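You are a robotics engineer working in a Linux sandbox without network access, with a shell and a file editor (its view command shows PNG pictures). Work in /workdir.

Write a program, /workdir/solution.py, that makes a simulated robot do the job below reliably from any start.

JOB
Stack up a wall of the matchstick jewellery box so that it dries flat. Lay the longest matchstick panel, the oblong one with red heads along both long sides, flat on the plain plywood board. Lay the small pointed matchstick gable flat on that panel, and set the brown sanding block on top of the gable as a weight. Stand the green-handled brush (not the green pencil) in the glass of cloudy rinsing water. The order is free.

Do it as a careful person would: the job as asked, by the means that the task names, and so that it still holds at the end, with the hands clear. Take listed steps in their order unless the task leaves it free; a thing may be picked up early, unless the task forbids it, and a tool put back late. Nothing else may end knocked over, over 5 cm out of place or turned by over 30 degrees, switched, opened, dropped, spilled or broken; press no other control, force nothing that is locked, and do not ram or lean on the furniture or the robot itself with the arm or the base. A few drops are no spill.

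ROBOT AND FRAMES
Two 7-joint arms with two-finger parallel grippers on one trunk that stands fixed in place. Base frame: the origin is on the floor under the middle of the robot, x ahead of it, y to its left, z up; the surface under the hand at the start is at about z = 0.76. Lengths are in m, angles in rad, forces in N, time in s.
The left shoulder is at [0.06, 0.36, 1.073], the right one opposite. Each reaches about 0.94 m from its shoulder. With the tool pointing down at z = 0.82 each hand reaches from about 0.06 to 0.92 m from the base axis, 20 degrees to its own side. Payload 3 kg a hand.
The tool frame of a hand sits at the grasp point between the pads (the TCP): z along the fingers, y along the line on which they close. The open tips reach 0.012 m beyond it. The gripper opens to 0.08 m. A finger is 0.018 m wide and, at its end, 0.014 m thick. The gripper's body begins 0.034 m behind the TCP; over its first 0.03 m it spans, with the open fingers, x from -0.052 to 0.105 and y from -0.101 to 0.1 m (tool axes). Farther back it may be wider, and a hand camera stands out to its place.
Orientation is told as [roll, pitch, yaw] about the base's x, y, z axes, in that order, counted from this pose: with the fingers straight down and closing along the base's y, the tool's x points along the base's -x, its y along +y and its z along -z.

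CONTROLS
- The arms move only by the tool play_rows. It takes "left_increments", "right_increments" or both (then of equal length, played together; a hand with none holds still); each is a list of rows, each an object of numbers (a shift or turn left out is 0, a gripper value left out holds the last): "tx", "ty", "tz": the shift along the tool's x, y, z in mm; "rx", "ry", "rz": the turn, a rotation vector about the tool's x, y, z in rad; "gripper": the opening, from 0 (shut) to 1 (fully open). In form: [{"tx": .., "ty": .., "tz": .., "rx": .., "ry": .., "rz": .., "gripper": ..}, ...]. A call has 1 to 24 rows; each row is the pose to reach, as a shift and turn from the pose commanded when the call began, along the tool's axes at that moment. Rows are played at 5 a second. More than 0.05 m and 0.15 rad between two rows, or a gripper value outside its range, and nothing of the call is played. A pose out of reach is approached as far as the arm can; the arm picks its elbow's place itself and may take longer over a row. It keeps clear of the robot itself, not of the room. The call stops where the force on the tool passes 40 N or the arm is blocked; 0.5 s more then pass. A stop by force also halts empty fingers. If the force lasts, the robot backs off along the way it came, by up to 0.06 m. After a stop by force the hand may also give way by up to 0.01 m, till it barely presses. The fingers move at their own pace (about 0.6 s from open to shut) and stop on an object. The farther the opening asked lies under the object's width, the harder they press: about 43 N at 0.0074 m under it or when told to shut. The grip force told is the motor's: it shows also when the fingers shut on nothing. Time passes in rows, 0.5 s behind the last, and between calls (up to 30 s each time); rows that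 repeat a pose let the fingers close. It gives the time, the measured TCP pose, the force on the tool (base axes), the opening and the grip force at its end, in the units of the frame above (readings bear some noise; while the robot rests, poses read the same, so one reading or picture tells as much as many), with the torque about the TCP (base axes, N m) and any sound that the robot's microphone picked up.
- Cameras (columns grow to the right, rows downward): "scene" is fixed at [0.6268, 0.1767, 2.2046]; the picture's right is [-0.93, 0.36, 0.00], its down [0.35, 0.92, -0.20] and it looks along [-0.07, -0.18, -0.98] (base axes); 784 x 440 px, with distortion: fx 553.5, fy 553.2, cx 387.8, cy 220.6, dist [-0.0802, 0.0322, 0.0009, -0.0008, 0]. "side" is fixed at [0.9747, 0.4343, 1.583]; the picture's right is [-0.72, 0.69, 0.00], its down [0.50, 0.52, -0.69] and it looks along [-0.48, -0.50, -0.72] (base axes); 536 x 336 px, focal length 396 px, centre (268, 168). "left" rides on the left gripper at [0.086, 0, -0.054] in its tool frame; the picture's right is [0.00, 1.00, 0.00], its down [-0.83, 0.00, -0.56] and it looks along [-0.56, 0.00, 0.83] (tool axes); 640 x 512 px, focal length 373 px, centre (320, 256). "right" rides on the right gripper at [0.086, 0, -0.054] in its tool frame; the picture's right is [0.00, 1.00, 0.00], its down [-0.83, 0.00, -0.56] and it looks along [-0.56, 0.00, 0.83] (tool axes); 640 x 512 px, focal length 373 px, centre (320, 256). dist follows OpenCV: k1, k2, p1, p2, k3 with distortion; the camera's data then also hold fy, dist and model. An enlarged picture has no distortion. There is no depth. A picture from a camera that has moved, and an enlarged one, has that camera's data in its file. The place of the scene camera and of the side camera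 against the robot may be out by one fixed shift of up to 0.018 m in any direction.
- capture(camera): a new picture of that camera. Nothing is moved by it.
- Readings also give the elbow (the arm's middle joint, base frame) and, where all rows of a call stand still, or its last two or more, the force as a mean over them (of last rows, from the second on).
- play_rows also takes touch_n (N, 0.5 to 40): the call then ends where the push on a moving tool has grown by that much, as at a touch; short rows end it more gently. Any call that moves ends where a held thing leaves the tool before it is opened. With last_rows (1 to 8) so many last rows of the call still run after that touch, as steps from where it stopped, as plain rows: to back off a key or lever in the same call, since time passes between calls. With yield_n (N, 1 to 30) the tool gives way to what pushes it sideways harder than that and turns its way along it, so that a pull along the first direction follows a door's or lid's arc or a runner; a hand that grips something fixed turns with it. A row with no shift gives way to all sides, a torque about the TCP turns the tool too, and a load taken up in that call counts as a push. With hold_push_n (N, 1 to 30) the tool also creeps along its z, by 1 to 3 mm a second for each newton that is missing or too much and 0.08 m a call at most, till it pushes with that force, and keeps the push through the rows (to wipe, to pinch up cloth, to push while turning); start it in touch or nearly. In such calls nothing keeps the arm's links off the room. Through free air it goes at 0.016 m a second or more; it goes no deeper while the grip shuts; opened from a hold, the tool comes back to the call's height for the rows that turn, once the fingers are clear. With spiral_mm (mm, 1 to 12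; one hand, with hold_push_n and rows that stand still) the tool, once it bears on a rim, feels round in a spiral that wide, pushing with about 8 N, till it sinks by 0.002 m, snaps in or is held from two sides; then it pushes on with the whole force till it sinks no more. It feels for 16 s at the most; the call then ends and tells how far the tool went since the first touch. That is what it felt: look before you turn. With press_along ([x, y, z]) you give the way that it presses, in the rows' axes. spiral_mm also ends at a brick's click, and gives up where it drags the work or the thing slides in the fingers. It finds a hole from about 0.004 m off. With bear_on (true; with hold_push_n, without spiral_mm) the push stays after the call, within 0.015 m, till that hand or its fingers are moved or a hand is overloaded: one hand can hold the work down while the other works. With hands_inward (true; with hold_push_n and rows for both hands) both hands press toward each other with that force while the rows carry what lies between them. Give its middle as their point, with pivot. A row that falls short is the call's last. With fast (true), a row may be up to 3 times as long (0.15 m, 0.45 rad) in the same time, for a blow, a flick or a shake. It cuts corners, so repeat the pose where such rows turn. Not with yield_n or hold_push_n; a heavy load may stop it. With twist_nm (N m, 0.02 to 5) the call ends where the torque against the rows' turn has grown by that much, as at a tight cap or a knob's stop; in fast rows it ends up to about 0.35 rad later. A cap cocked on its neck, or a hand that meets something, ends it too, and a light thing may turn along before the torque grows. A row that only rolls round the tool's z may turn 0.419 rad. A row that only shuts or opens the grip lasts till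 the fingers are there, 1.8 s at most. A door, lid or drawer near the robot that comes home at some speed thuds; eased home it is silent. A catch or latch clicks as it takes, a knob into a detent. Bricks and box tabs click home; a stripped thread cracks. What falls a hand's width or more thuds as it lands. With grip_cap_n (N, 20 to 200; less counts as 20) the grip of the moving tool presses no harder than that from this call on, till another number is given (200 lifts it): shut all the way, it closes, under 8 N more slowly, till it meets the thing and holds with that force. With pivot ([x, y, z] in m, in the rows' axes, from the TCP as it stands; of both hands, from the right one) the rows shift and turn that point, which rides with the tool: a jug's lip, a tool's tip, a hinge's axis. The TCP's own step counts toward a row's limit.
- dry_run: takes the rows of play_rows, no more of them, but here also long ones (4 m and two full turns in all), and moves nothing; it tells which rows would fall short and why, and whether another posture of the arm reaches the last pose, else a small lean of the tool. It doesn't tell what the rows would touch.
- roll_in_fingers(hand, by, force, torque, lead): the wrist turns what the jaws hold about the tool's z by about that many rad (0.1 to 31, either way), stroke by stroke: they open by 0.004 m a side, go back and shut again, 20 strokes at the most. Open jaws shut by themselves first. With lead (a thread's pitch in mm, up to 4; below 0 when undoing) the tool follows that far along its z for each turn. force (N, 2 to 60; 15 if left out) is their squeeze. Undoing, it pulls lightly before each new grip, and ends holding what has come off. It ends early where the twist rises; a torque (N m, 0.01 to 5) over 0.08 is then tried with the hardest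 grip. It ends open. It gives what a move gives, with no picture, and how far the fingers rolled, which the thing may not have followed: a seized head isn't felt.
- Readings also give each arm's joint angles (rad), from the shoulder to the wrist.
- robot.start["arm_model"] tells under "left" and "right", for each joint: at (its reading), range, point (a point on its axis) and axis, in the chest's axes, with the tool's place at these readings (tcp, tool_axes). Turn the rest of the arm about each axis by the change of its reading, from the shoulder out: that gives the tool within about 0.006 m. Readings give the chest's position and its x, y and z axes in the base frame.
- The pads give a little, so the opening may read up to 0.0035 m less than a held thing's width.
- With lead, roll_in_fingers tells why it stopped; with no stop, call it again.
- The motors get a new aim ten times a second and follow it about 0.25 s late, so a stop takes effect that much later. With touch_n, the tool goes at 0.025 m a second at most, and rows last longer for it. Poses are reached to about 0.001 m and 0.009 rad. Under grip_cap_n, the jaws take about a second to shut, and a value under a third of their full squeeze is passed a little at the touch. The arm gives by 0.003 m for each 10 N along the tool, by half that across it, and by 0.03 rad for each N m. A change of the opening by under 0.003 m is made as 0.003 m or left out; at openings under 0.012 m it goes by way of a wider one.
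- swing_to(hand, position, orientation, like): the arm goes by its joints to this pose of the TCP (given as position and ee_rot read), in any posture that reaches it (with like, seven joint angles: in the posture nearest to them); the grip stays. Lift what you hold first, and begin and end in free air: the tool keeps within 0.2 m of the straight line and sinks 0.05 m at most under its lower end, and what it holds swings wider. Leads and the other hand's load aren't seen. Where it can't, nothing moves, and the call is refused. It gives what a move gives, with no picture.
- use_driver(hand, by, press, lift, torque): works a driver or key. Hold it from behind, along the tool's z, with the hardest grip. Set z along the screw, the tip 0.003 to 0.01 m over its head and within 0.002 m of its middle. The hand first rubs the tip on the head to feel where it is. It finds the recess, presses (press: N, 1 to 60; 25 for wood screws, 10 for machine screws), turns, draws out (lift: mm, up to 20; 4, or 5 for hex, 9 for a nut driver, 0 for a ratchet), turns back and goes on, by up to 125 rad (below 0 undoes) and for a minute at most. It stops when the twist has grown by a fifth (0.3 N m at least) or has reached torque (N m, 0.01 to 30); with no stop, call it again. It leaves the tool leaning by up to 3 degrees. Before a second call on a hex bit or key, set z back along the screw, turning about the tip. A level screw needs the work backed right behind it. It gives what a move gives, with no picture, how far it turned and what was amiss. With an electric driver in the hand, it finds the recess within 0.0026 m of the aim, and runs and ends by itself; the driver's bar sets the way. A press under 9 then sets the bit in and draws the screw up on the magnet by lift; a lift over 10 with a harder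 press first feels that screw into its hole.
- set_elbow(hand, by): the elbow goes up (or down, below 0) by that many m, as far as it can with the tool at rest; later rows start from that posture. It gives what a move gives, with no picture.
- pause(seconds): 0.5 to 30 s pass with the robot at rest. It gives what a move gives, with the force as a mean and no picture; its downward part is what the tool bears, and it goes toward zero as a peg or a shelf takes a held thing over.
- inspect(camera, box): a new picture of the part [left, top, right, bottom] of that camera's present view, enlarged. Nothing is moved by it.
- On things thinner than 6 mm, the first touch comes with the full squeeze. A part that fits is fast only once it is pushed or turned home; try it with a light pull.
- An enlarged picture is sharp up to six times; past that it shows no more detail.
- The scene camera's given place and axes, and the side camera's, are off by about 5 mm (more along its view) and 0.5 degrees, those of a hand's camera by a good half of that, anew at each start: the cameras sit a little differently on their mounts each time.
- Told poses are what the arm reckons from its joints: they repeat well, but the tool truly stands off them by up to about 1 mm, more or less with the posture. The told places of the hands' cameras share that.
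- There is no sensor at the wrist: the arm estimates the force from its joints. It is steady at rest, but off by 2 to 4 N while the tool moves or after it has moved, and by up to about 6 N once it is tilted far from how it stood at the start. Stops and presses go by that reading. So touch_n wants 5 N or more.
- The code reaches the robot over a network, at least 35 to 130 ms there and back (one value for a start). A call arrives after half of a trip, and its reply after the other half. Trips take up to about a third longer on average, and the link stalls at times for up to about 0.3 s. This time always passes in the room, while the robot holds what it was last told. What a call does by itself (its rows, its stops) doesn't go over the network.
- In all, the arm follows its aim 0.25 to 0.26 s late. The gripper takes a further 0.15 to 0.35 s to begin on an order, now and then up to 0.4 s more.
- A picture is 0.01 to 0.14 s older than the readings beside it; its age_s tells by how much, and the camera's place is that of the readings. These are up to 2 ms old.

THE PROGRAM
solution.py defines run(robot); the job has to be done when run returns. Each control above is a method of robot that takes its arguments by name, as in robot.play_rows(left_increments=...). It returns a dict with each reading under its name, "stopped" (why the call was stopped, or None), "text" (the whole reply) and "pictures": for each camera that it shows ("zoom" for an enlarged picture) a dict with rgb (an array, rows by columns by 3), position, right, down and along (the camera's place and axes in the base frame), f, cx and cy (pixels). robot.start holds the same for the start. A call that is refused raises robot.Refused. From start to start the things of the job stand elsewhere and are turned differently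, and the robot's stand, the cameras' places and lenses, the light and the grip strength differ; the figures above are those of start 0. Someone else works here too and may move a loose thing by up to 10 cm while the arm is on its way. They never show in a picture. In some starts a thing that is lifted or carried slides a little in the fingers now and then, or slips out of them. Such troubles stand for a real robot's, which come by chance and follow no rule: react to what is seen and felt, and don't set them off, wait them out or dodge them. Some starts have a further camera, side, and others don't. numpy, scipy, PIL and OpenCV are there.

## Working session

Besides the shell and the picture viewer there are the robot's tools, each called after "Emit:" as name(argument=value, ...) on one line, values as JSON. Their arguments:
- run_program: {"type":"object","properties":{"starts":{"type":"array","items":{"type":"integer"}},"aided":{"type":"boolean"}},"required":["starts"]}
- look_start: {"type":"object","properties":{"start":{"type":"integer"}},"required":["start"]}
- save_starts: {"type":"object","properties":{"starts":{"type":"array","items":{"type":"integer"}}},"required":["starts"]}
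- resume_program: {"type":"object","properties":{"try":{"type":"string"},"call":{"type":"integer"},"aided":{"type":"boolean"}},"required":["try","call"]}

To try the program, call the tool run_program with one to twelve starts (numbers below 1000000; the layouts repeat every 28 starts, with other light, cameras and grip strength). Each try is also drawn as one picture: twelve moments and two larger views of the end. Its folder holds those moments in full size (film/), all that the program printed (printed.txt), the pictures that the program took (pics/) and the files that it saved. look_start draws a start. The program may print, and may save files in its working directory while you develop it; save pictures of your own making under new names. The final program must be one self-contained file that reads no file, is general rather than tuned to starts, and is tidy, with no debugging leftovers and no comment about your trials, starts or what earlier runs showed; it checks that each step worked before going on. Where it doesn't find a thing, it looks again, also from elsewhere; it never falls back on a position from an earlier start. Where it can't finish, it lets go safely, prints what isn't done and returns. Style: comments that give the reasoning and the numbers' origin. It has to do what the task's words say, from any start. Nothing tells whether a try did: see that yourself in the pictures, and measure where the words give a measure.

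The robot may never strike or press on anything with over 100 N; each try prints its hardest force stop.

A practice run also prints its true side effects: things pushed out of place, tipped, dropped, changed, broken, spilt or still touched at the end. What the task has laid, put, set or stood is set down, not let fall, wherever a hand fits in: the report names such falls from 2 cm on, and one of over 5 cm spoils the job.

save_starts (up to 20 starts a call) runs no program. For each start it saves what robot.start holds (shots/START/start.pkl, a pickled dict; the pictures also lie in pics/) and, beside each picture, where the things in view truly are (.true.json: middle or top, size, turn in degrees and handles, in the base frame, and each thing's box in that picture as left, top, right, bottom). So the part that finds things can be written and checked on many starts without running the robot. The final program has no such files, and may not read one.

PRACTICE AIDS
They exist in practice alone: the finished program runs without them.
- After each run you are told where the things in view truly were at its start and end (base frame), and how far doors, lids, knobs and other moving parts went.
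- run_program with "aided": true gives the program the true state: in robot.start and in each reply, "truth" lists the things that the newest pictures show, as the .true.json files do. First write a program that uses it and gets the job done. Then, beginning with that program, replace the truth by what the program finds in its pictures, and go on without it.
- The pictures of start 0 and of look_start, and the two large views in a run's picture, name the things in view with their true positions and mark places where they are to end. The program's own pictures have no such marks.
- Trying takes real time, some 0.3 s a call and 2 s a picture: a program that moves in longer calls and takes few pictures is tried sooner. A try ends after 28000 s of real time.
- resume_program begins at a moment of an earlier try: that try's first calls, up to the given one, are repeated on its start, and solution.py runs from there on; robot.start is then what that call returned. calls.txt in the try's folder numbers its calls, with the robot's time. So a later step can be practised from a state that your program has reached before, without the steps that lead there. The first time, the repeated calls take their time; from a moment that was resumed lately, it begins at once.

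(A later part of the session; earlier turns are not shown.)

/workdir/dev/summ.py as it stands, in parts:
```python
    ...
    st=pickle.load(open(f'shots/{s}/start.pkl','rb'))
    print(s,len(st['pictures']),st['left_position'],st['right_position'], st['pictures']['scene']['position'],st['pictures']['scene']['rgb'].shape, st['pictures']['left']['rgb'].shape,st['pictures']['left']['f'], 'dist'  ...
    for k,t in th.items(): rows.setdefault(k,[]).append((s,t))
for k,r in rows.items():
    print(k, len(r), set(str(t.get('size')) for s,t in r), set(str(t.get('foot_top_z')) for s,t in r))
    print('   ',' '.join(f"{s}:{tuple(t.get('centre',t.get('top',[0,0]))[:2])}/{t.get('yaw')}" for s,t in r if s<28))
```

View /workdir/dev/m1.png

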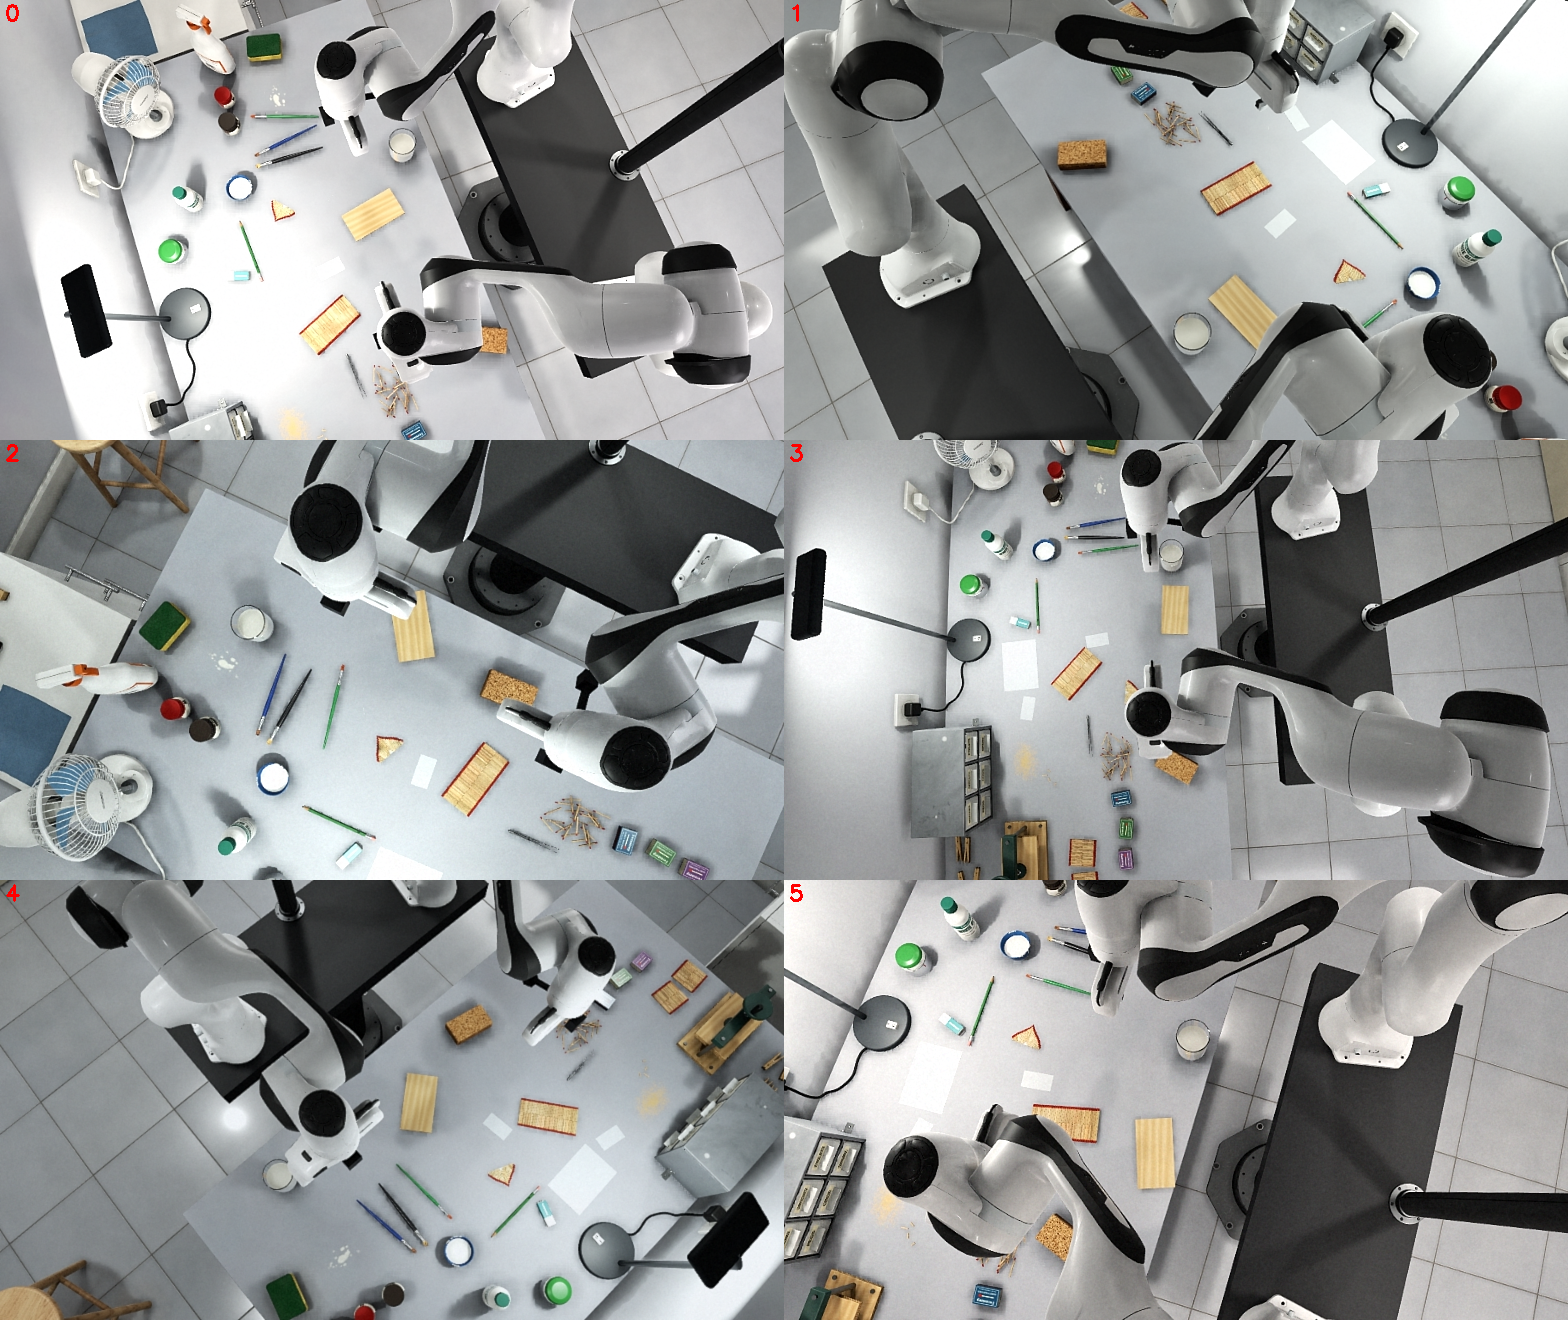

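View /workdir/dev/m2.png

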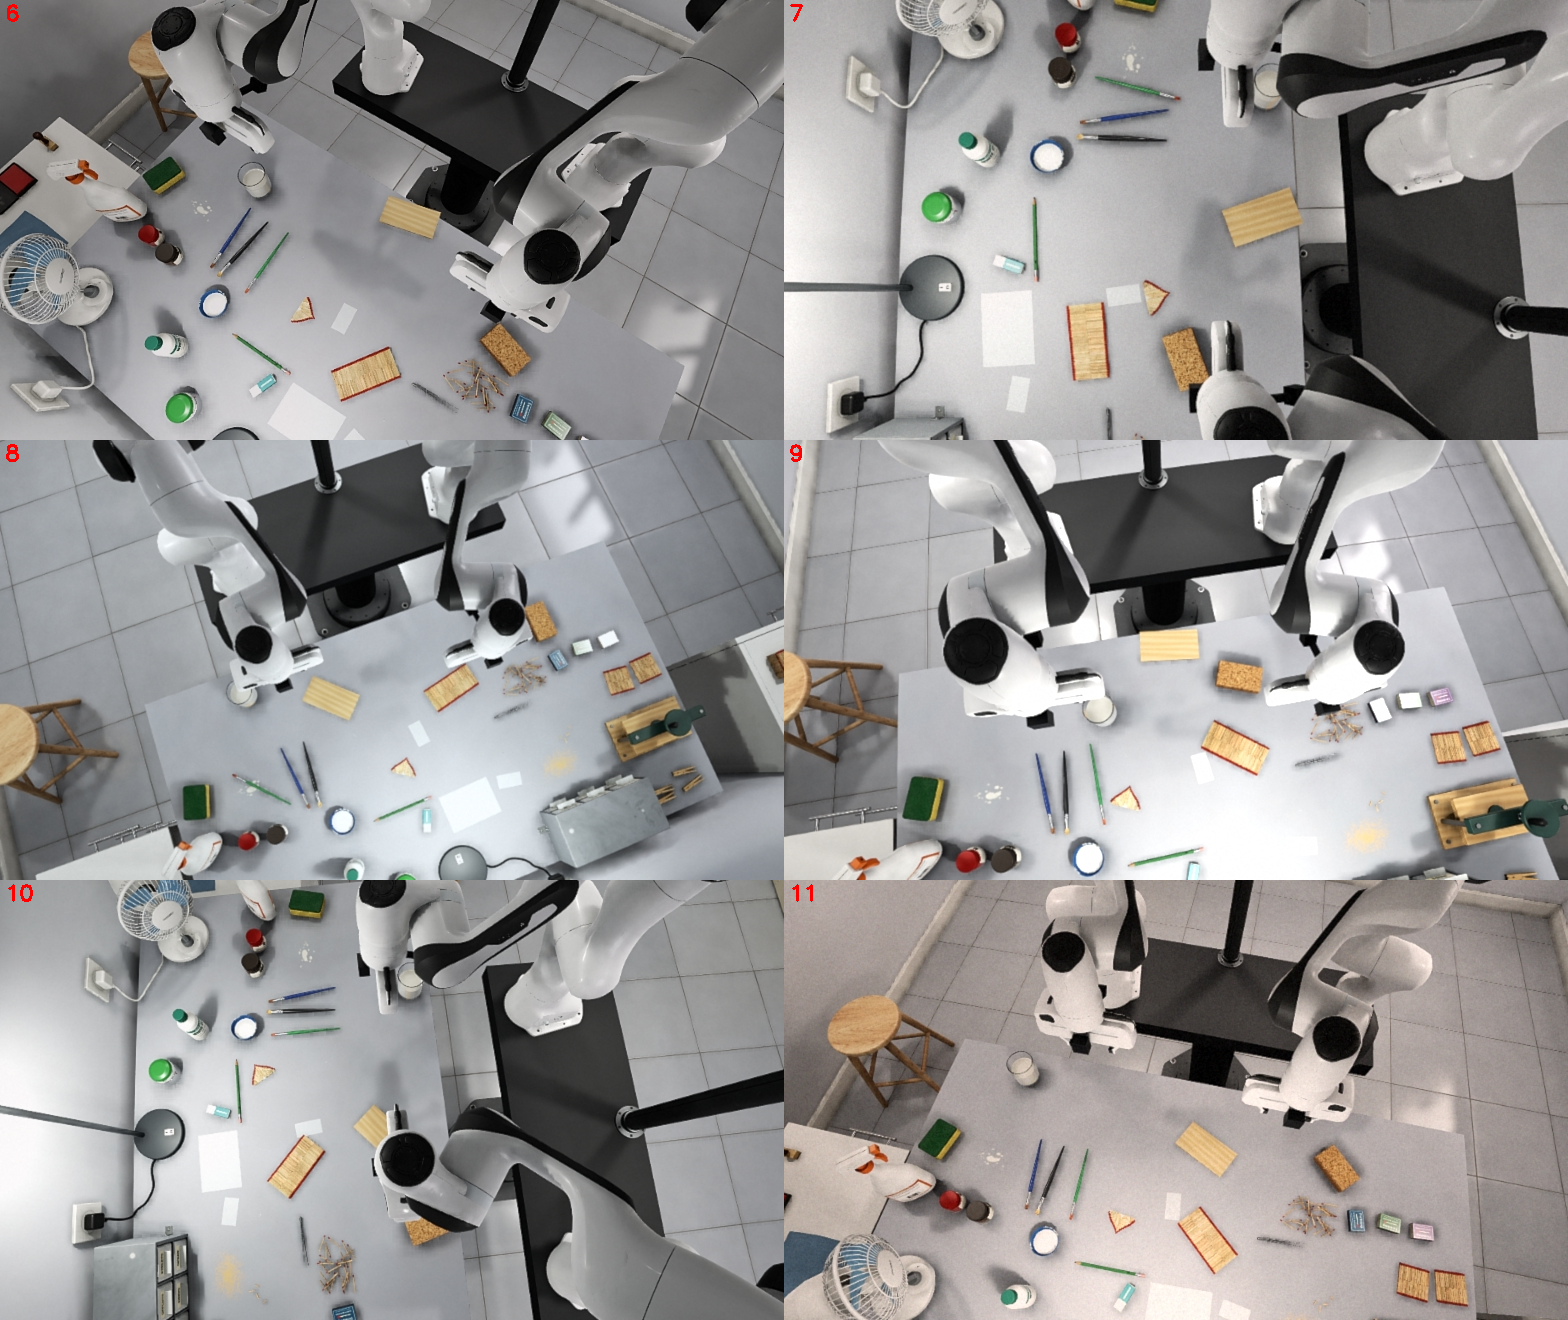

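```bash
cd /workdir; cat > dev/lib.py <<'E'
import json,glob,pickle,sys,os,cv2
import numpy as np
def load(s):
    st=pickle.load(open(f'/workdir/shots/{s}/start.pkl','rb'))
    th={}
    for f in glob.glob(f'/workdir/shots/{s}/pics/*.true.json'):
        for t in json.load(open(f))['things']:
            if t['name']!='match': th[t['name']]=t
    return st,th
def project(p,P):
    P=np.asarray(P,float)-p['position']
    x=P@p['right'];y=P@p['down'];z=P@p['along']
    z=np.maximum(z,1e-6)
    x=x/z;y=y/z
    if 'dist' in p:
        k1,k2,p1,p2,k3=p['dist'];r2=x*x+y*y;k=1+k1*r2+k2*r2*r2+k3*r2**3
        x,y=x*k+2*p1*x*y+p2*(r2+2*x*x),y*k+p1*(r2+2*y*y)+2*p2*x*y
    return np.stack([p['cx']+p['f']*x,p['cy']+p.get('fy',p['f'])*y],-1)
def ortho(p,c,half,res,z):
    n=int(2*half/res)
    a=(np.arange(n)-n/2+.5)*res
    X=c[0]-a[:,None]+0*a[None,:];Y=c[1]-a[None,:]+0*a[:,None]
    uv=project(p,np.stack([X,Y,X*0+z],-1)).astype(np.float32)
    return cv2.remap(p['rgb'],uv[...,0]-.5,uv[...,1]-.5,cv2.INTER_CUBIC)
E
cat > dev/o1.py <<'E'
from lib import *
rows=[]
for name,cam,half in [('long matchstick panel','left',.1),('plywood base','right',.1),('matchstick gable','right',.05),('glue brush','right',.11)]:
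    r=[]
    for s in range(40):
        st,th=load(s);t=th[name];p=st['pictures'][cam]
        uv=project(p,t['centre'])
        if 120<uv[0]<520 and 100<uv[1]<290:
            im=ortho(p,t['centre'],half,half/200,t['foot_top_z'][1]).copy()
            a=np.radians(t['yaw']);R=np.array([[np.cos(a),-np.sin(a)],[np.sin(a),np.cos(a)]])
            q=np.array([[1,1],[1,-1],[-1,-1],[-1,1]])*np.array(t['size'][:2])/2@R.T
            px=np.stack([200-q[:,1]/(half/200),200-q[:,0]/(half/200)],-1)
            cv2.polylines(im,[px.astype(np.int32)],True,(255,0,255),1)
            v=R[:,0]*0.03/(half/200); cv2.line(im,(200,200),(int(200-v[1]),int(200-v[0])),(0,0,255),1)
            cv2.putText(im,str(s),(5,20),0,0.7,(255,0,0),2)
            r.append(im)
        if len(r)==4:break
    while len(r)<4:r.append(np.zeros((400,400,3),np.uint8))
    rows.append(np.hstack(r))
cv2.imwrite('o1.png',np.vstack(rows)[...,::-1])
E
cd dev; python3 o1.py
```

```text
(no output)
```

View /workdir/dev/o1.png

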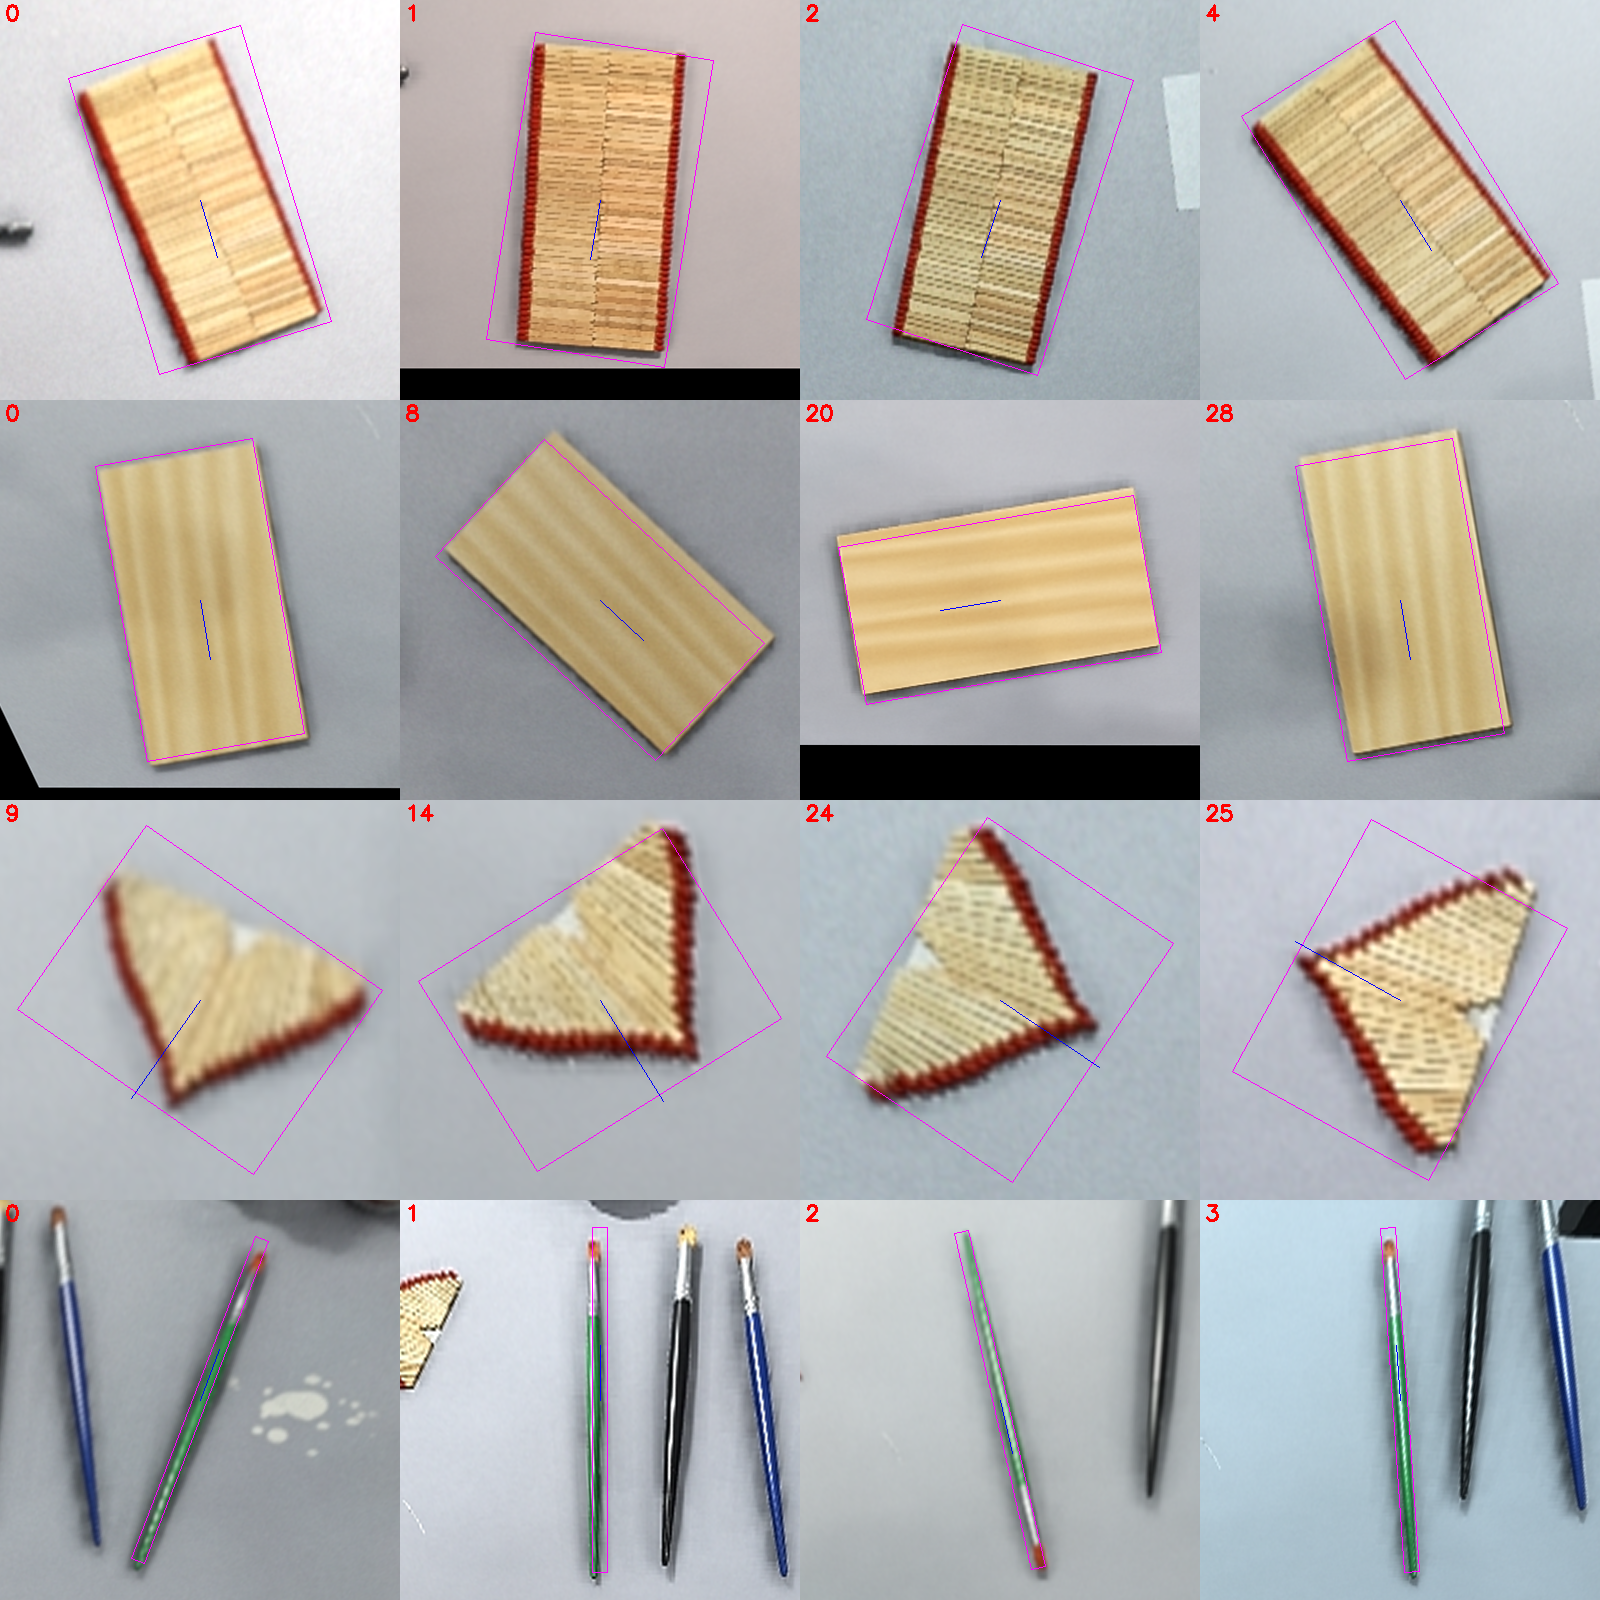

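```bash
cd /workdir; cat > dev/mv.py <<'E'
import numpy as np, time
from scipy.spatial.transform import Rotation as Rot
DOWN=np.diag([-1.,1.,-1.])
def ori(r=0,p=0,y=0): return Rot.from_euler('xyz',[r,p,y]).as_matrix()@DOWN
class A:
    def __init__(s,robot): s.r=robot; s.st=dict(robot.start)
    def pose(s,h): return np.array(s.st[h+'_position']),ori(*s.st[h+'_ee_rot'])
    def upd(s,o):
        s.st.update({k:v for k,v in o.items()}); return o
    def move(s,h,p,R,g=None,step=0.04,hold=0,**kw):
        p0,R0=s.pose(h)
        d=R0.T@(np.array(p)-p0); w=Rot.from_matrix(R0.T@R).as_rotvec()
        n=max(1,int(np.ceil(max(np.linalg.norm(d)/step,np.linalg.norm(w)/0.14))))
        if n+hold>24:
            s.move(h,p0+R0@d/2,R0@Rot.from_rotvec(w/2).as_matrix(),g,step,**kw); return s.move(h,p,R,g,step,hold,**kw)
        rows=[]
        for k in range(1,n+1+hold):
            f=min(1,k/n); r=dict(zip(['tx','ty','tz','rx','ry','rz'],map(float,[*(d*f*1000),*(w*f)])))
            if g is not None: r['gripper']=g
            rows.append(r)
        t=time.time()
        o=s.upd(s.r.play_rows(**{h+'_increments':rows},**kw))
        p1,R1=s.pose(h)
        print(h,'->',np.round(p,4),'err',np.round((p1-p)*1000,2),np.round(Rot.from_matrix(R1@R.T).as_rotvec(),4),'F',o.get(h+'_contact_force'),'op',o.get(h+'_opening'),o.get(h+'_grasp_force'),'stop',o['stopped'],'t',o.get('time'),'pics',list(o.get('pictures',{})),'rt %.1f'%(time.time()-t))
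        return o
E
cat dev/mv.py > solution.py; cat >> solution.py <<'E'
def run(robot):
    a=A(robot)
    print([m for m in dir(robot) if not m.startswith('_')])
    o=a.move('right',[0.55,-0.3,1.15],ori(0,0.5,0)); print(o['text'])
    o=robot.capture(camera='right'); print(o['text'], o.keys())
    o=robot.inspect(camera='right',box=[80,330,240,490]); print(o['text'], {k:(v if k!='rgb' else v.shape) for k,v in o['pictures']['zoom'].items()})
    o=robot.inspect(camera='right',box=[0,0,640,512]); print(o['text'], {k:(v if k!='rgb' else v.shape) for k,v in o['pictures']['zoom'].items()})
    o=robot.inspect(camera='scene',box=[200,100,500,400]); print(o['text'], {k:(v if k!='rgb' else v.shape) for k,v in o['pictures']['zoom'].items()})
    o=robot.dry_run(right_increments=[{'tx':-600}]); print(o)
    a.move('left',[0.55,0.1,0.85],ori())
    a.move('right',[0.55,-0.2,0.95],ori(0,0,np.pi/2))
    a.move('right',[0.55,-0.2,0.92],ori(0,-0.6,np.pi/2))
    robot.capture(camera='right')
    a.move('left',[0.55,0.1,0.85],ori(0,0,np.pi/2))
    robot.capture(camera='right')
    a.move('left',[0.55,0.1,0.85],ori(0,0,np.pi/2),g=0.3,hold=4)
    robot.capture(camera='right')
    robot.capture(camera='left')
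    for g in (1,0.6,0.2):
        a.move('left',[0.55,0.1,0.785],ori(0,0,np.pi/2),g=g,hold=4)
        a.move('left',[0.55,0.1,0.785],ori(0,0,np.pi/2))
        o=a.move('left',[0.55,0.1,0.765],ori(0,0,np.pi/2),step=0.002,touch_n=5); print(o['text'])
        o=a.upd(robot.pause(seconds=0.5)); print(o['left_position'],o['left_contact_force'])
        for k in range(4):
            p,R=a.pose('left'); a.move('left',p+[0,0,0.0005],R,hold=2)
        robot.capture(camera='right')
        robot.capture(camera='left')
    a.move('left',[0.55,0.1,0.9],ori(0,0,np.pi/2))
E
```

```text
(no output)
```

Emit:
run_program(starts=[0])

```text
start 0: the program ran to its end; ended at 47 s after 46 calls; force stops 0; side effects: none; picture: runs/003_start0/film.png
truly, at the start (base frame, m): long matchstick panel middle [0.75, 0.119, 0.763], turned -163.0 degrees; plywood base middle [0.545, -0.114, 0.762], turned -170.0 degrees; matchstick gable middle [0.777, -0.21, 0.762], turned 29.0 degrees; sanding block middle [0.393, 0.294, 0.775], turned -26.0 degrees; glue brush middle [0.678, -0.462, 0.764], turned -21.0 degrees; water glass top [0.41, -0.252, 0.769], turned 19.0 degrees; rinsing glass middle [0.41, -0.252, 0.803], turned 19.0 degrees; match middle [0.656, 0.274, 0.761], turned -43.0 degrees; match middle [0.63, 0.29, 0.761], turned -71.0 degrees; match middle [0.616, 0.301, 0.761], turned -66.0 degrees; match middle [0.626, 0.306, 0.764], turned 33.0 degrees; match middle [0.687, 0.274, 0.761], turned -114.0 degrees; match middle [0.674, 0.289, 0.761], turned 106.0 degrees; match middle [0.678, 0.296, 0.764], turned 84.0 degrees; match middle [0.636, 0.323, 0.764], turned 7.0 degrees; match middle [0.636, 0.318, 0.761], turned 113.0 degrees
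truly, at the end (base frame, m): long matchstick panel middle [0.75, 0.119, 0.763], turned -163.0 degrees; plywood base middle [0.545, -0.114, 0.762], turned -170.0 degrees; matchstick gable middle [0.777, -0.21, 0.762], turned 29.0 degrees; sanding block middle [0.393, 0.294, 0.775], turned -26.0 degrees; glue brush middle [0.678, -0.462, 0.764], turned -21.0 degrees; water glass top [0.41, -0.252, 0.769], turned 19.0 degrees; rinsing glass middle [0.41, -0.252, 0.803], turned 19.0 degrees; card strip middle [0.701, -0.018, 0.76], its own corners [[0.665, -0.004, 0.76], [0.67, -0.041, 0.76], [0.737, -0.033, 0.76], [0.733, 0.004, 0.76]], 100% lying open; match middle [0.656, 0.274, 0.761], turned -43.0 degrees; match middle [0.63, 0.29, 0.761], turned -71.0 degrees; match middle [0.626, 0.306, 0.764], turned 33.0 degrees; match middle [0.687, 0.274, 0.761], turned -114.0 degrees; tweezers middle [0.732, 0.263, 0.764], turned 93.0 degrees; varnish brush middle [0.702, -0.344, 0.766], turned -4.0 degrees; match middle [0.674, 0.289, 0.761], turned 106.0 degrees; match middle [0.678, 0.296, 0.764], turned 84.0 degrees
truly, parts that move: tweezer leg turns from 0 (shut) to 4 (open) degrees: -0 at the start, -0 to -0 on the way, -0 at the end
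8, -0.3] op 0.0477 0.1 stop None t 32.5 pics [] rt 1.1
left -> [0.55   0.1006 0.7737] err [ 0.   0.  -0.4] [0. 0. 0.] F [0.0, 0.8, -0.3] op 0.0477 0.1 stop None t 33.7 pics [] rt 1.0
left -> [0.55   0.1006 0.7738] err [ 0.1 -0.1  0.7] [0. 0. 0.] F [-0.8, 0.4, -0.5] op 0.0477 0.2 stop None t 34.9 pics [] rt 1.0
left -> [0.55  0.1   0.785] err [-0.4 -0.3 -0.1] [0.     0.     0.0022] F [-1.2, 1.9, -0.8] op 0.0159 0.0 stop None t 36.7 pics [] rt 1.4
left -> [0.55  0.1   0.785] err [ 0.2  0.7 -0.3] [0.     0.     0.0022] F [-1.3, 1.4, -0.7] op 0.0159 0.0 stop None t 37.4 pics [] rt 0.7
left -> [0.55  0.1   0.765] err [0.4 0.1 7.5] [0.     0.     0.0022] F [-2.1, 0.4, 0.7] op 0.0159 0.1 stop stopped in row 8 (left hand): the force on the tool changed by as much as was asked; the commanded pose now lies on the row's line, as far along as the tool got t 39.7 pics [] rt 2.0
time: 39.7
left_position: [0.5504, 0.1001, 0.7725]
left_ee_rot: [0.0, 0.0, 1.573]
left_contact_force: [-2.1, 0.4, 0.7]
left_ft_torque: [0.06, -0.4, -0.01]
left_opening: 0.0159
left_grasp_force: 0.1
left_joint angles: [0.723, 0.571, -0.209, 2.164, 0.272, 0.429, 1.869]
left_elbow: [0.2499, 0.2152, 1.295]
right_position: [0.5498, -0.2001, 0.9196]
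right_ee_rot: [-0.007, -0.597, 1.576]
right_contact_force: [-0.3, 0.2, -1.3]
right_ft_torque: [0.02, -0.19, 0.05]
right_opening: 0.0801
right_grasp_force: 0.1
right_joint angles: [-0.035, 0.141, 0.232, 2.365, 0.902, 0.73, -2.1]
right_elbow: [0.1851, -0.3449, 1.374]
left joints allow a turn about the tool's z of: [6.283, -0.698]
chest position: [-0.0, 0.0001, 1.0729]
chest axes: [[1.0, 0.0, 0.0], [0.0, 1.0, 0.0], [0.0, 0.0, 1.0]]
stopped in row 8 (left hand): the force on the tool changed by as much as was asked; the commanded pose now lies on the row's line, as far along as the tool got
[0.5504, 0.1, 0.7725] [-2.0, 0.3, 1.0]
left -> [0.5504 0.1    0.773 ] err [ 0.   0.  -0.5] [0. 0. 0.] F [-2.1, 0.4, 0.8] op 0.0159 0.0 stop None t 42.0 pics [] rt 1.3
left -> [0.5504 0.1    0.773 ] err [0.  0.1 0.3] [0. 0. 0.] F [-1.7, 0.9, 0.3] op 0.0159 0.1 stop None t 43.2 pics [] rt 1.0
left -> [0.5504 0.1001 0.7738] err [ 0.   0.  -0.5] [0. 0. 0.] F [-1.7, 1.0, 0.0] op 0.0159 0.2 stop None t 44.3 pics [] rt 1.1
left -> [0.5504 0.1001 0.7738] err [0.  0.  0.7] [0. 0. 0.] F [-1.4, 1.4, 0.5] op 0.0159 0.0 stop None t 45.5 pics [] rt 1.0
left -> [0.55 0.1  0.9 ] err [-0.5  0.  -0.5] [-0.002  -0.002   0.0002] F [-0.4, 0.3, 0.8] op 0.0159 0.0 stop None t 47.1 pics [] rt 1.4
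```

```bash
cd /workdir; cat runs/003_start0/printed.txt | cut -c1-400 | head -150; ls runs/003_start0 runs/003_start0/pics; cat runs/003_start0/calls.txt | head -8
```

```text
['Refused', 'start']
right -> [ 0.55 -0.3   1.15] err [-0.3  0.3 -0.2] [ 0.0018 -0.006   0.002 ] F [-1.4, 0.9, -0.7] op 0.0801 0.0 stop None t 1.4 pics [] rt 1.3
time: 1.4
left_position: [0.5944, 0.1939, 1.0405]
left_ee_rot: [0.0, 0.0, 0.0]
left_contact_force: [-0.1, 0.5, 0.5]
left_ft_torque: [-0.03, 0.06, -0.07]
left_opening: 0.0801
left_grasp_force: 0.1
left_joint angles: [0.234, 0.066, 0.068, 2.07, -0.005, 1.007, 0.304]
left_elbow: [0.159, 0.331, 1.383]
right_position: [0.5497, -0.2997, 1.1498]
right_ee_rot: [0.002, 0.494, 0.003]
right_contact_force: [-1.4, 0.9, -0.7]
right_ft_torque: [-0.08, -0.16, 0.14]
right_opening: 0.0801
right_grasp_force: 0.0
right_joint angles: [0.049, 0.124, 0.054, 1.665, 0.045, 1.845, 0.103]
right_elbow: [0.18, -0.3502, 1.3758]
right joints allow a turn about the tool's z of: [1.92, -3.665]
chest position: [-0.0002, 0.0001, 1.0729]
chest axes: [[1.0, 0.0, 0.0002], [0.0, 1.0, 0.0], [-0.0002, 0.0, 1.0]]
taken dict_keys(['stopped', 'text', 'taken', 'pictures'])
3.20 times; it has an f, cx and cy of its own {'position': array([ 0.501 , -0.2999,  1.238 ]), 'right': array([-2.5e-03,  1.0e+00, -1.0e-04]), 'down': array([0.9951, 0.0024, 0.0986]), 'along': array([ 9.860e-02,  2.000e-04, -9.951e-01]), 'f': 1193.5, 'cx': 832.0, 'cy': -236.8, 'age_s': 0.101, 'rgb': (512, 640, 3)}
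1.00 times; it has an f, cx and cy of its own {'position': array([ 0.5009, -0.2999,  1.2383]), 'right': array([-2.4e-03,  1.0e+00, -2.0e-04]), 'down': array([0.9951, 0.0024, 0.0986]), 'along': array([ 0.0986, -0.    , -0.9951]), 'f': 373.0, 'cx': 320.0, 'cy': 256.0, 'age_s': 0.101, 'rgb': (512, 640, 3)}
1.46 times; it has an f, cx and cy of its own {'position': array([0.6268, 0.1767, 2.2046]), 'right': array([-0.9341,  0.357 ,  0.    ]), 'down': array([ 0.35  ,  0.9159, -0.1964]), 'along': array([-0.0701, -0.1834, -0.9805]), 'f': 806.3, 'cx': 448.1, 'cy': 177.9, 'age_s': 0.09, 'rgb': (443, 784, 3)}
{'stopped': None, 'text': 'right hand would fall short: row 1 (row 1: the arm is stretched; short by 0.4 m and 0.0 rad; no clear posture reaches the last pose from here)', 'right hand would fall short': 'row 1 (row 1: the arm is stretched; short by 0.4 m and 0.0 rad; no clear posture reaches the last pose from here)', 'pictures': {}}
left -> [0.55 0.1  0.85] err [0.3 0.  0.4] [0.002 0.    0.   ] F [-0.9, 1.8, 0.3] op 0.0801 0.1 stop None t 3.7 pics [] rt 1.5
right -> [ 0.55 -0.2   0.95] err [ 0.7 -0.2  0.4] [-0.001   0.005  -0.0018] F [-0.8, -0.2, 0.3] op 0.0801 0.0 stop None t 6.7 pics [] rt 2.4
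right -> [ 0.55 -0.2   0.92] err [-0.2 -0.4 -0.6] [-0.003  -0.0058  0.0033] F [-0.2, 0.1, -0.6] op 0.0801 0.0 stop None t 8.4 pics [] rt 1.9
left -> [0.55 0.1  0.85] err [ 0.1  0.  -0.8] [-0.003  -0.002   0.0032] F [-0.5, 1.6, 1.3] op 0.0801 0.0 stop None t 11.5 pics [] rt 2.7
left -> [0.55 0.1  0.85] err [-0.2  0.1  0.8] [ 0.005   0.002  -0.0018] F [-0.2, 1.6, 0.8] op 0.0237 0.1 stop None t 13.2 pics [] rt 1.3
left -> [0.55  0.1   0.785] err [-0.1  0.  -0.2] [-0.003  -0.001  -0.0018] F [-2.2, 2.3, 1.5] op 0.0798 0.1 stop None t 15.1 pics [] rt 1.6
left -> [0.55  0.1   0.785] err [-0.1  0.  -0.1] [-0.003  -0.001  -0.0018] F [-2.0, 2.5, 1.4] op 0.0798 0.0 stop None t 15.9 pics [] rt 0.8
left -> [0.55  0.1   0.765] err [0.1 0.2 7.6] [-0.      0.002   0.0002] F [-0.8, 2.3, 1.3] op 0.0798 0.1 stop stopped in row 9 (left hand): the force on the tool changed by as much as was asked; the commanded pose now lies on the row's line, as far along as the tool got t 18.2 pics [] rt 2.2
time: 18.2
left_position: [0.5501, 0.1002, 0.7726]
left_ee_rot: [0.002, 0.0, 1.571]
left_contact_force: [-0.8, 2.3, 1.3]
left_ft_torque: [-0.07, -0.24, 0.17]
left_opening: 0.0798
left_grasp_force: 0.1
left_joint angles: [0.719, 0.571, -0.206, 2.164, 0.271, 0.431, 1.869]
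left_elbow: [0.2509, 0.2158, 1.2948]
right_position: [0.5498, -0.2, 0.9196]
right_ee_rot: [-0.007, -0.597, 1.578]
right_contact_force: [-0.2, 0.3, -1.1]
right_ft_torque: [0.0, -0.16, 0.08]
right_opening: 0.0801
right_grasp_force: 0.1
right_joint angles: [-0.035, 0.141, 0.232, 2.365, 0.902, 0.73, -2.1]
right_elbow: [0.1851, -0.3449, 1.374]
left joints allow a turn about the tool's z of: [6.283, -0.698]
chest position: [-0.0, 0.0001, 1.0729]
chest axes: [[1.0, 0.0, 0.0], [0.0, 1.0, 0.0], [0.0, 0.0, 1.0]]
stopped in row 9 (left hand): the force on the tool changed by as much as was asked; the commanded pose now lies on the row's line, as far along as the tool got
[0.5501, 0.1001, 0.7726] [-0.5, 2.1, 1.2]
left -> [0.5501 0.1001 0.7731] err [ 0.   0.  -0.5] [0. 0. 0.] F [-0.5, 2.4, 1.2] op 0.0798 0.1 stop None t 20.5 pics [] rt 1.0
left -> [0.5501 0.1001 0.7731] err [0.2 0.1 0.4] [0. 0. 0.] F [-0.5, 2.1, 1.3] op 0.0798 0.1 stop None t 21.7 pics [] rt 1.0
left -> [0.5503 0.1002 0.774 ] err [ 0.   0.  -0.5] [0. 0. 0.] F [-0.4, 2.2, 1.3] op 0.0798 0.1 stop None t 22.9 pics [] rt 0.9
left -> [0.5503 0.1002 0.774 ] err [0.  0.  0.6] [0. 0. 0.] F [-0.7, 1.6, 1.0] op 0.0798 0.1 stop None t 24.0 pics [] rt 0.9
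left -> [0.55  0.1   0.785] err [ 0.  -0.5 -0.6] [ 0.007  -0.     -0.0008] F [-0.4, 1.1, -0.8] op 0.0477 0.0 stop None t 25.8 pics [] rt 1.6
left -> [0.55  0.1   0.785] err [-0.2 -0.6  0.3] [-0.002   0.004   0.0002] F [-1.0, 1.8, -0.6] op 0.0477 0.2 stop None t 26.6 pics [] rt 0.7
left -> [0.55  0.1   0.765] err [-0.1  0.7  7.2] [0.     0.     0.0022] F [-0.3, 1.1, 0.1] op 0.0477 0.1 stop stopped in row 9 (left hand): the force on the tool changed by as much as was asked; the commanded pose now lies on the row's line, as far along as the tool got t 29.1 pics [] rt 2.2
time: 29.1
left_position: [0.5499, 0.1007, 0.7722]
left_ee_rot: [0.0, 0.0, 1.573]
left_contact_force: [-0.3, 1.1, 0.1]
left_ft_torque: [0.04, -0.1, -0.04]
left_opening: 0.0477
left_grasp_force: 0.1
left_joint angles: [0.721, 0.569, -0.208, 2.166, 0.272, 0.429, 1.868]
left_elbow: [0.2499, 0.2148, 1.296]
right_position: [0.5498, -0.2, 0.9196]
right_ee_rot: [-0.007, -0.597, 1.578]
right_contact_force: [-0.2, 0.3, -1.1]
right_ft_torque: [0.02, -0.16, 0.07]
right_opening: 0.0801
right_grasp_force: 0.1
right_joint angles: [-0.035, 0.141, 0.232, 2.365, 0.902, 0.73, -2.1]
right_elbow: [0.1851, -0.3449, 1.374]
left joints allow a turn about the tool's z of: [6.283, -0.698]
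chest position: [-0.0, 0.0001, 1.0729]
chest axes: [[1.0, 0.0, 0.0], [0.0, 1.0, 0.0], [0.0, 0.0, 1.0]]
stopped in row 9 (left hand): the force on the tool changed by as much as was asked; the commanded pose now lies on the row's line, as far along as the tool got
[0.55, 0.1006, 0.7722] [-0.1, 1.2, -0.1]
left -> [0.55   0.1006 0.7727] err [ 0.   0.  -0.5] [0. 0. 0.] F [-0.1, 1.2, 0.0] op 0.0477 0.1 stop None t 31.3 pics [] rt 1.1
left -> [0.55   0.1006 0.7727] err [0.  0.  0.5] [0. 0. 0.] F [-0.1, 0.8, -0.3] op 0.0477 0.1 stop None t 32.5 pics [] rt 1.1
left -> [0.55   0.1006 0.7737] err [ 0.   0.  -0.4] [0. 0. 0.] F [0.0, 0.8, -0.3] op 0.0477 0.1 stop None t 33.7 pics [] rt 1.0
left -> [0.55   0.1006 0.7738] err [ 0.1 -0.1  0.7] [0. 0. 0.] F [-0.8, 0.4, -0.5] op 0.0477 0.2 stop None t 34.9 pics [] rt 1.0
left -> [0.55  0.1   0.785] err [-0.4 -0.3 -0.1] [0.     0.     0.0022] F [-1.2, 1.9, -0.8] op 0.0159 0.0 stop None t 36.7 pics [] rt 1.4
left -> [0.55  0.1   0.785] err [ 0.2  0.7 -0.3] [0.     0.     0.0022] F [-1.3, 1.4, -0.7] op 0.0159 0.0 stop None t 37.4 pics [] rt 0.7
left -> [0.55  0.1   0.765] err [0.4 0.1 7.5] [0.     0.     0.0022] F [-2.1, 0.4, 0.7] op 0.0159 0.1 stop stopped in row 8 (left hand): the force on the tool changed by as much as was asked; the commanded pose now lies on the row's line, as far along as the tool got t 39.7 pics [] rt 2.0
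time: 39.7
left_position: [0.5504, 0.1001, 0.7725]
left_ee_rot: [0.0, 0.0, 1.573]
left_contact_force: [-2.1, 0.4, 0.7]
left_ft_torque: [0.06, -0.4, -0.01]
left_opening: 0.0159
left_grasp_force: 0.1
left_joint angles: [0.723, 0.571, -0.209, 2.164, 0.272, 0.429, 1.869]
left_elbow: [0.2499, 0.2152, 1.295]
right_position: [0.5498, -0.2001, 0.9196]
right_ee_rot: [-0.007, -0.597, 1.576]
right_contact_force: [-0.3, 0.2, -1.3]
right_ft_torque: [0.02, -0.19, 0.05]
right_opening: 0.0801
right_grasp_force: 0.1
right_joint angles: [-0.035, 0.141, 0.232, 2.365, 0.902, 0.73, -2.1]
right_elbow: [0.1851, -0.3449, 1.374]
left joints allow a turn about the tool's z of: [6.283, -0.698]
chest position: [-0.0, 0.0001, 1.0729]
chest axes: [[1.0, 0.0, 0.0], [0.0, 1.0, 0.0], [0.0, 0.0, 1.0]]
stopped in row 8 (left hand): the force on the tool changed by as much as was asked; the commanded pose now lies on the row's line, as far along as the tool got
[0.5504, 0.1, 0.7725] [-2.0, 0.3, 1.0]
left -> [0.5504 0.1    0.773 ] err [ 0.   0.  -0.5] [0. 0. 0.] F [-2.1, 0.4, 0.8] op 0.0159 0.0 stop None t 42.0 pics [] rt 1.3
left -> [0.5504 0.1    0.773 ] err [0.  0.1 0.3] [0. 0. 0.] F [-1.7, 0.9, 0.3] op 0.0159 0.1 stop None t 43.2 pics [] rt 1.0
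left -> [0.5504 0.1001 0.7738] err [ 0.   0.  -0.5] [0. 0. 0.] F [-1.7, 1.0, 0.0] op 0.0159 0.2 stop None t 44.3 pics [] rt 1.1
left -> [0.5504 0.1001 0.7738] err [0.  0.  0.7] [0. 0. 0.] F [-1.4, 1.4, 0.5] op 0.0159 0.0 stop None t 45.5 pics [] rt 1.0
left -> [0.55 0.1  0.9 ] err [-0.5  0.  -0.5] [-0.002  -0.002   0.0002] F [-0.4, 0.3, 0.8] op 0.0159 0.0 stop None t 47.1 pics [] rt 1.4
runs/003_start0:
calls.txt
film
film.png
pics
printed.txt
solution.py

runs/003_start0/pics:
000_left.json
000_left.png
000_right.json
000_right.png
000_scene.json
000_scene.png
000_side.json
000_side.png
002_right.json
002_right.png
003_zoom.json
003_zoom.png
004_zoom.json
004_zoom.png
005_zoom.json
005_zoom.png
011_right.json
011_right.png
013_right.json
013_right.png
016_right.json
016_right.png
017_left.json
017_left.png
028_right.json
028_right.png
029_left.json
029_left.png
040_right.json
040_right.png
041_left.json
041_left.png
051_right.json
051_right.png
052_left.json
052_left.png
1 1.4 s play_rows
2 1.5 s capture
3 1.6 s inspect
4 1.7 s inspect
5 1.8 s inspect
6 1.9 s dry_run
7 3.7 s play_rows
8 6.7 s play_rows
```

View /workdir/runs/003_start0/film.png

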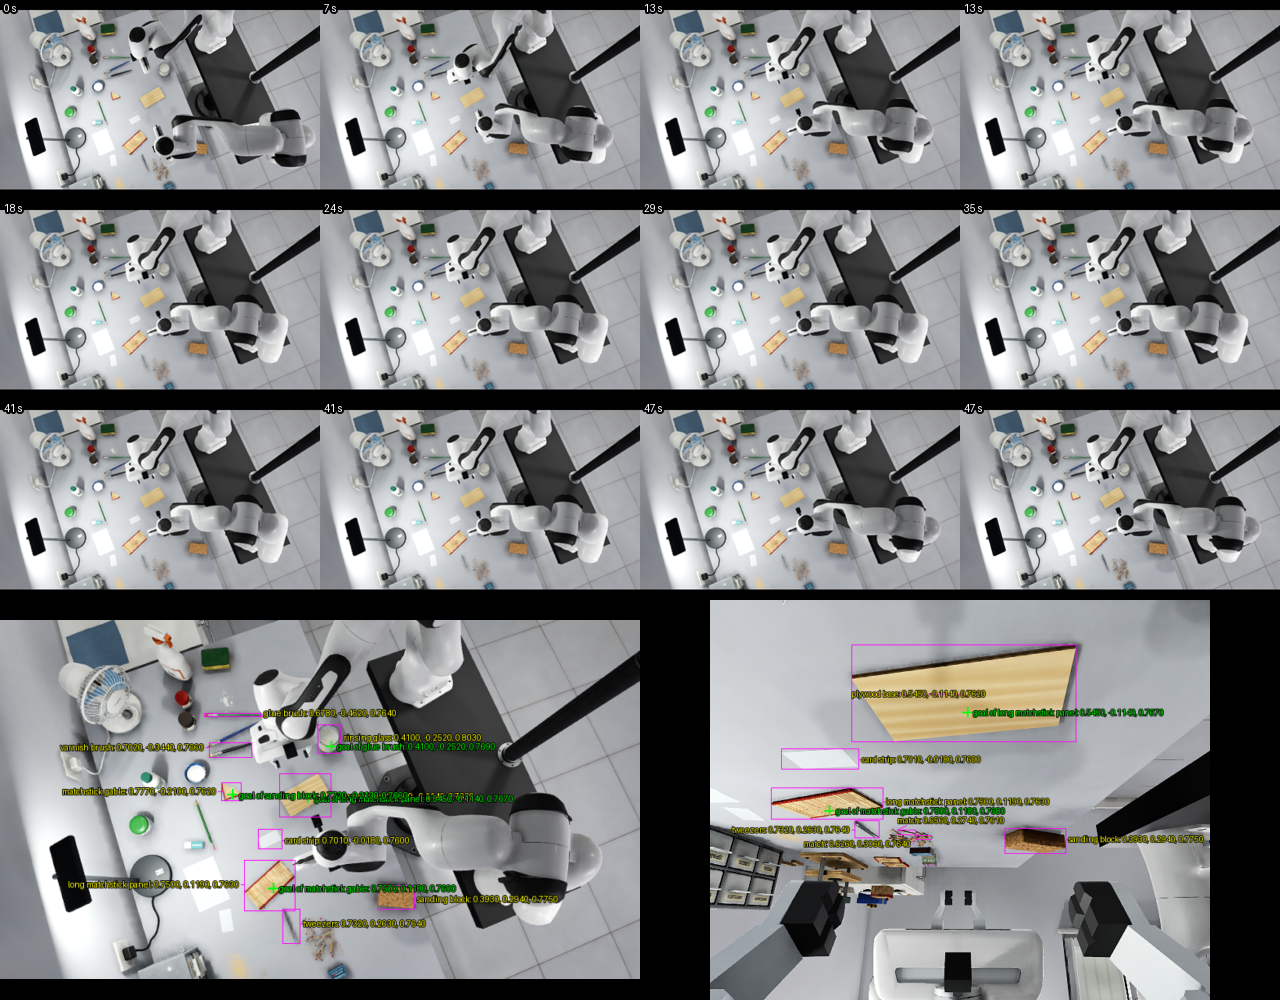

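```bash
cd /workdir; cat > dev/sheet.py <<'E'
import sys,cv2,numpy as np,os
out=sys.argv[1]; cols=int(sys.argv[2]); sc=float(sys.argv[3])
ims=[]
for f in sys.argv[4:]:
    im=cv2.imread(f); c=np.zeros((512,640,3),np.uint8)
    s=min(640/im.shape[1],512/im.shape[0]); im=cv2.resize(im,None,fx=s,fy=s,interpolation=cv2.INTER_AREA) if s!=1 else im
    c[:im.shape[0],:im.shape[1]]=im[:512,:640]
    if sc!=1:c=cv2.resize(c,None,fx=sc,fy=sc,interpolation=cv2.INTER_AREA)
    t=f.split('/'); cv2.putText(c,(t[-3][4:]+' ' if len(t)>2 else '')+t[-1][:-4],(5,16),0,0.5,(0,0,255),2); ims.append(c)
while len(ims)%cols: ims.append(ims[0]*0)
cv2.imwrite(out,np.vstack([np.hstack(ims[i:i+cols]) for i in range(0,len(ims),cols)]))
E
P=runs/003_start0/pics; python3 dev/sheet.py dev/s.png 3 1 $P/002_right.png $P/003_zoom.png $P/011_right.png $P/013_right.png $P/028_right.png $P/029_left.png $P/041_left.png $P/052_left.png $P/005_zoom.png
```

```text
(no output)
```

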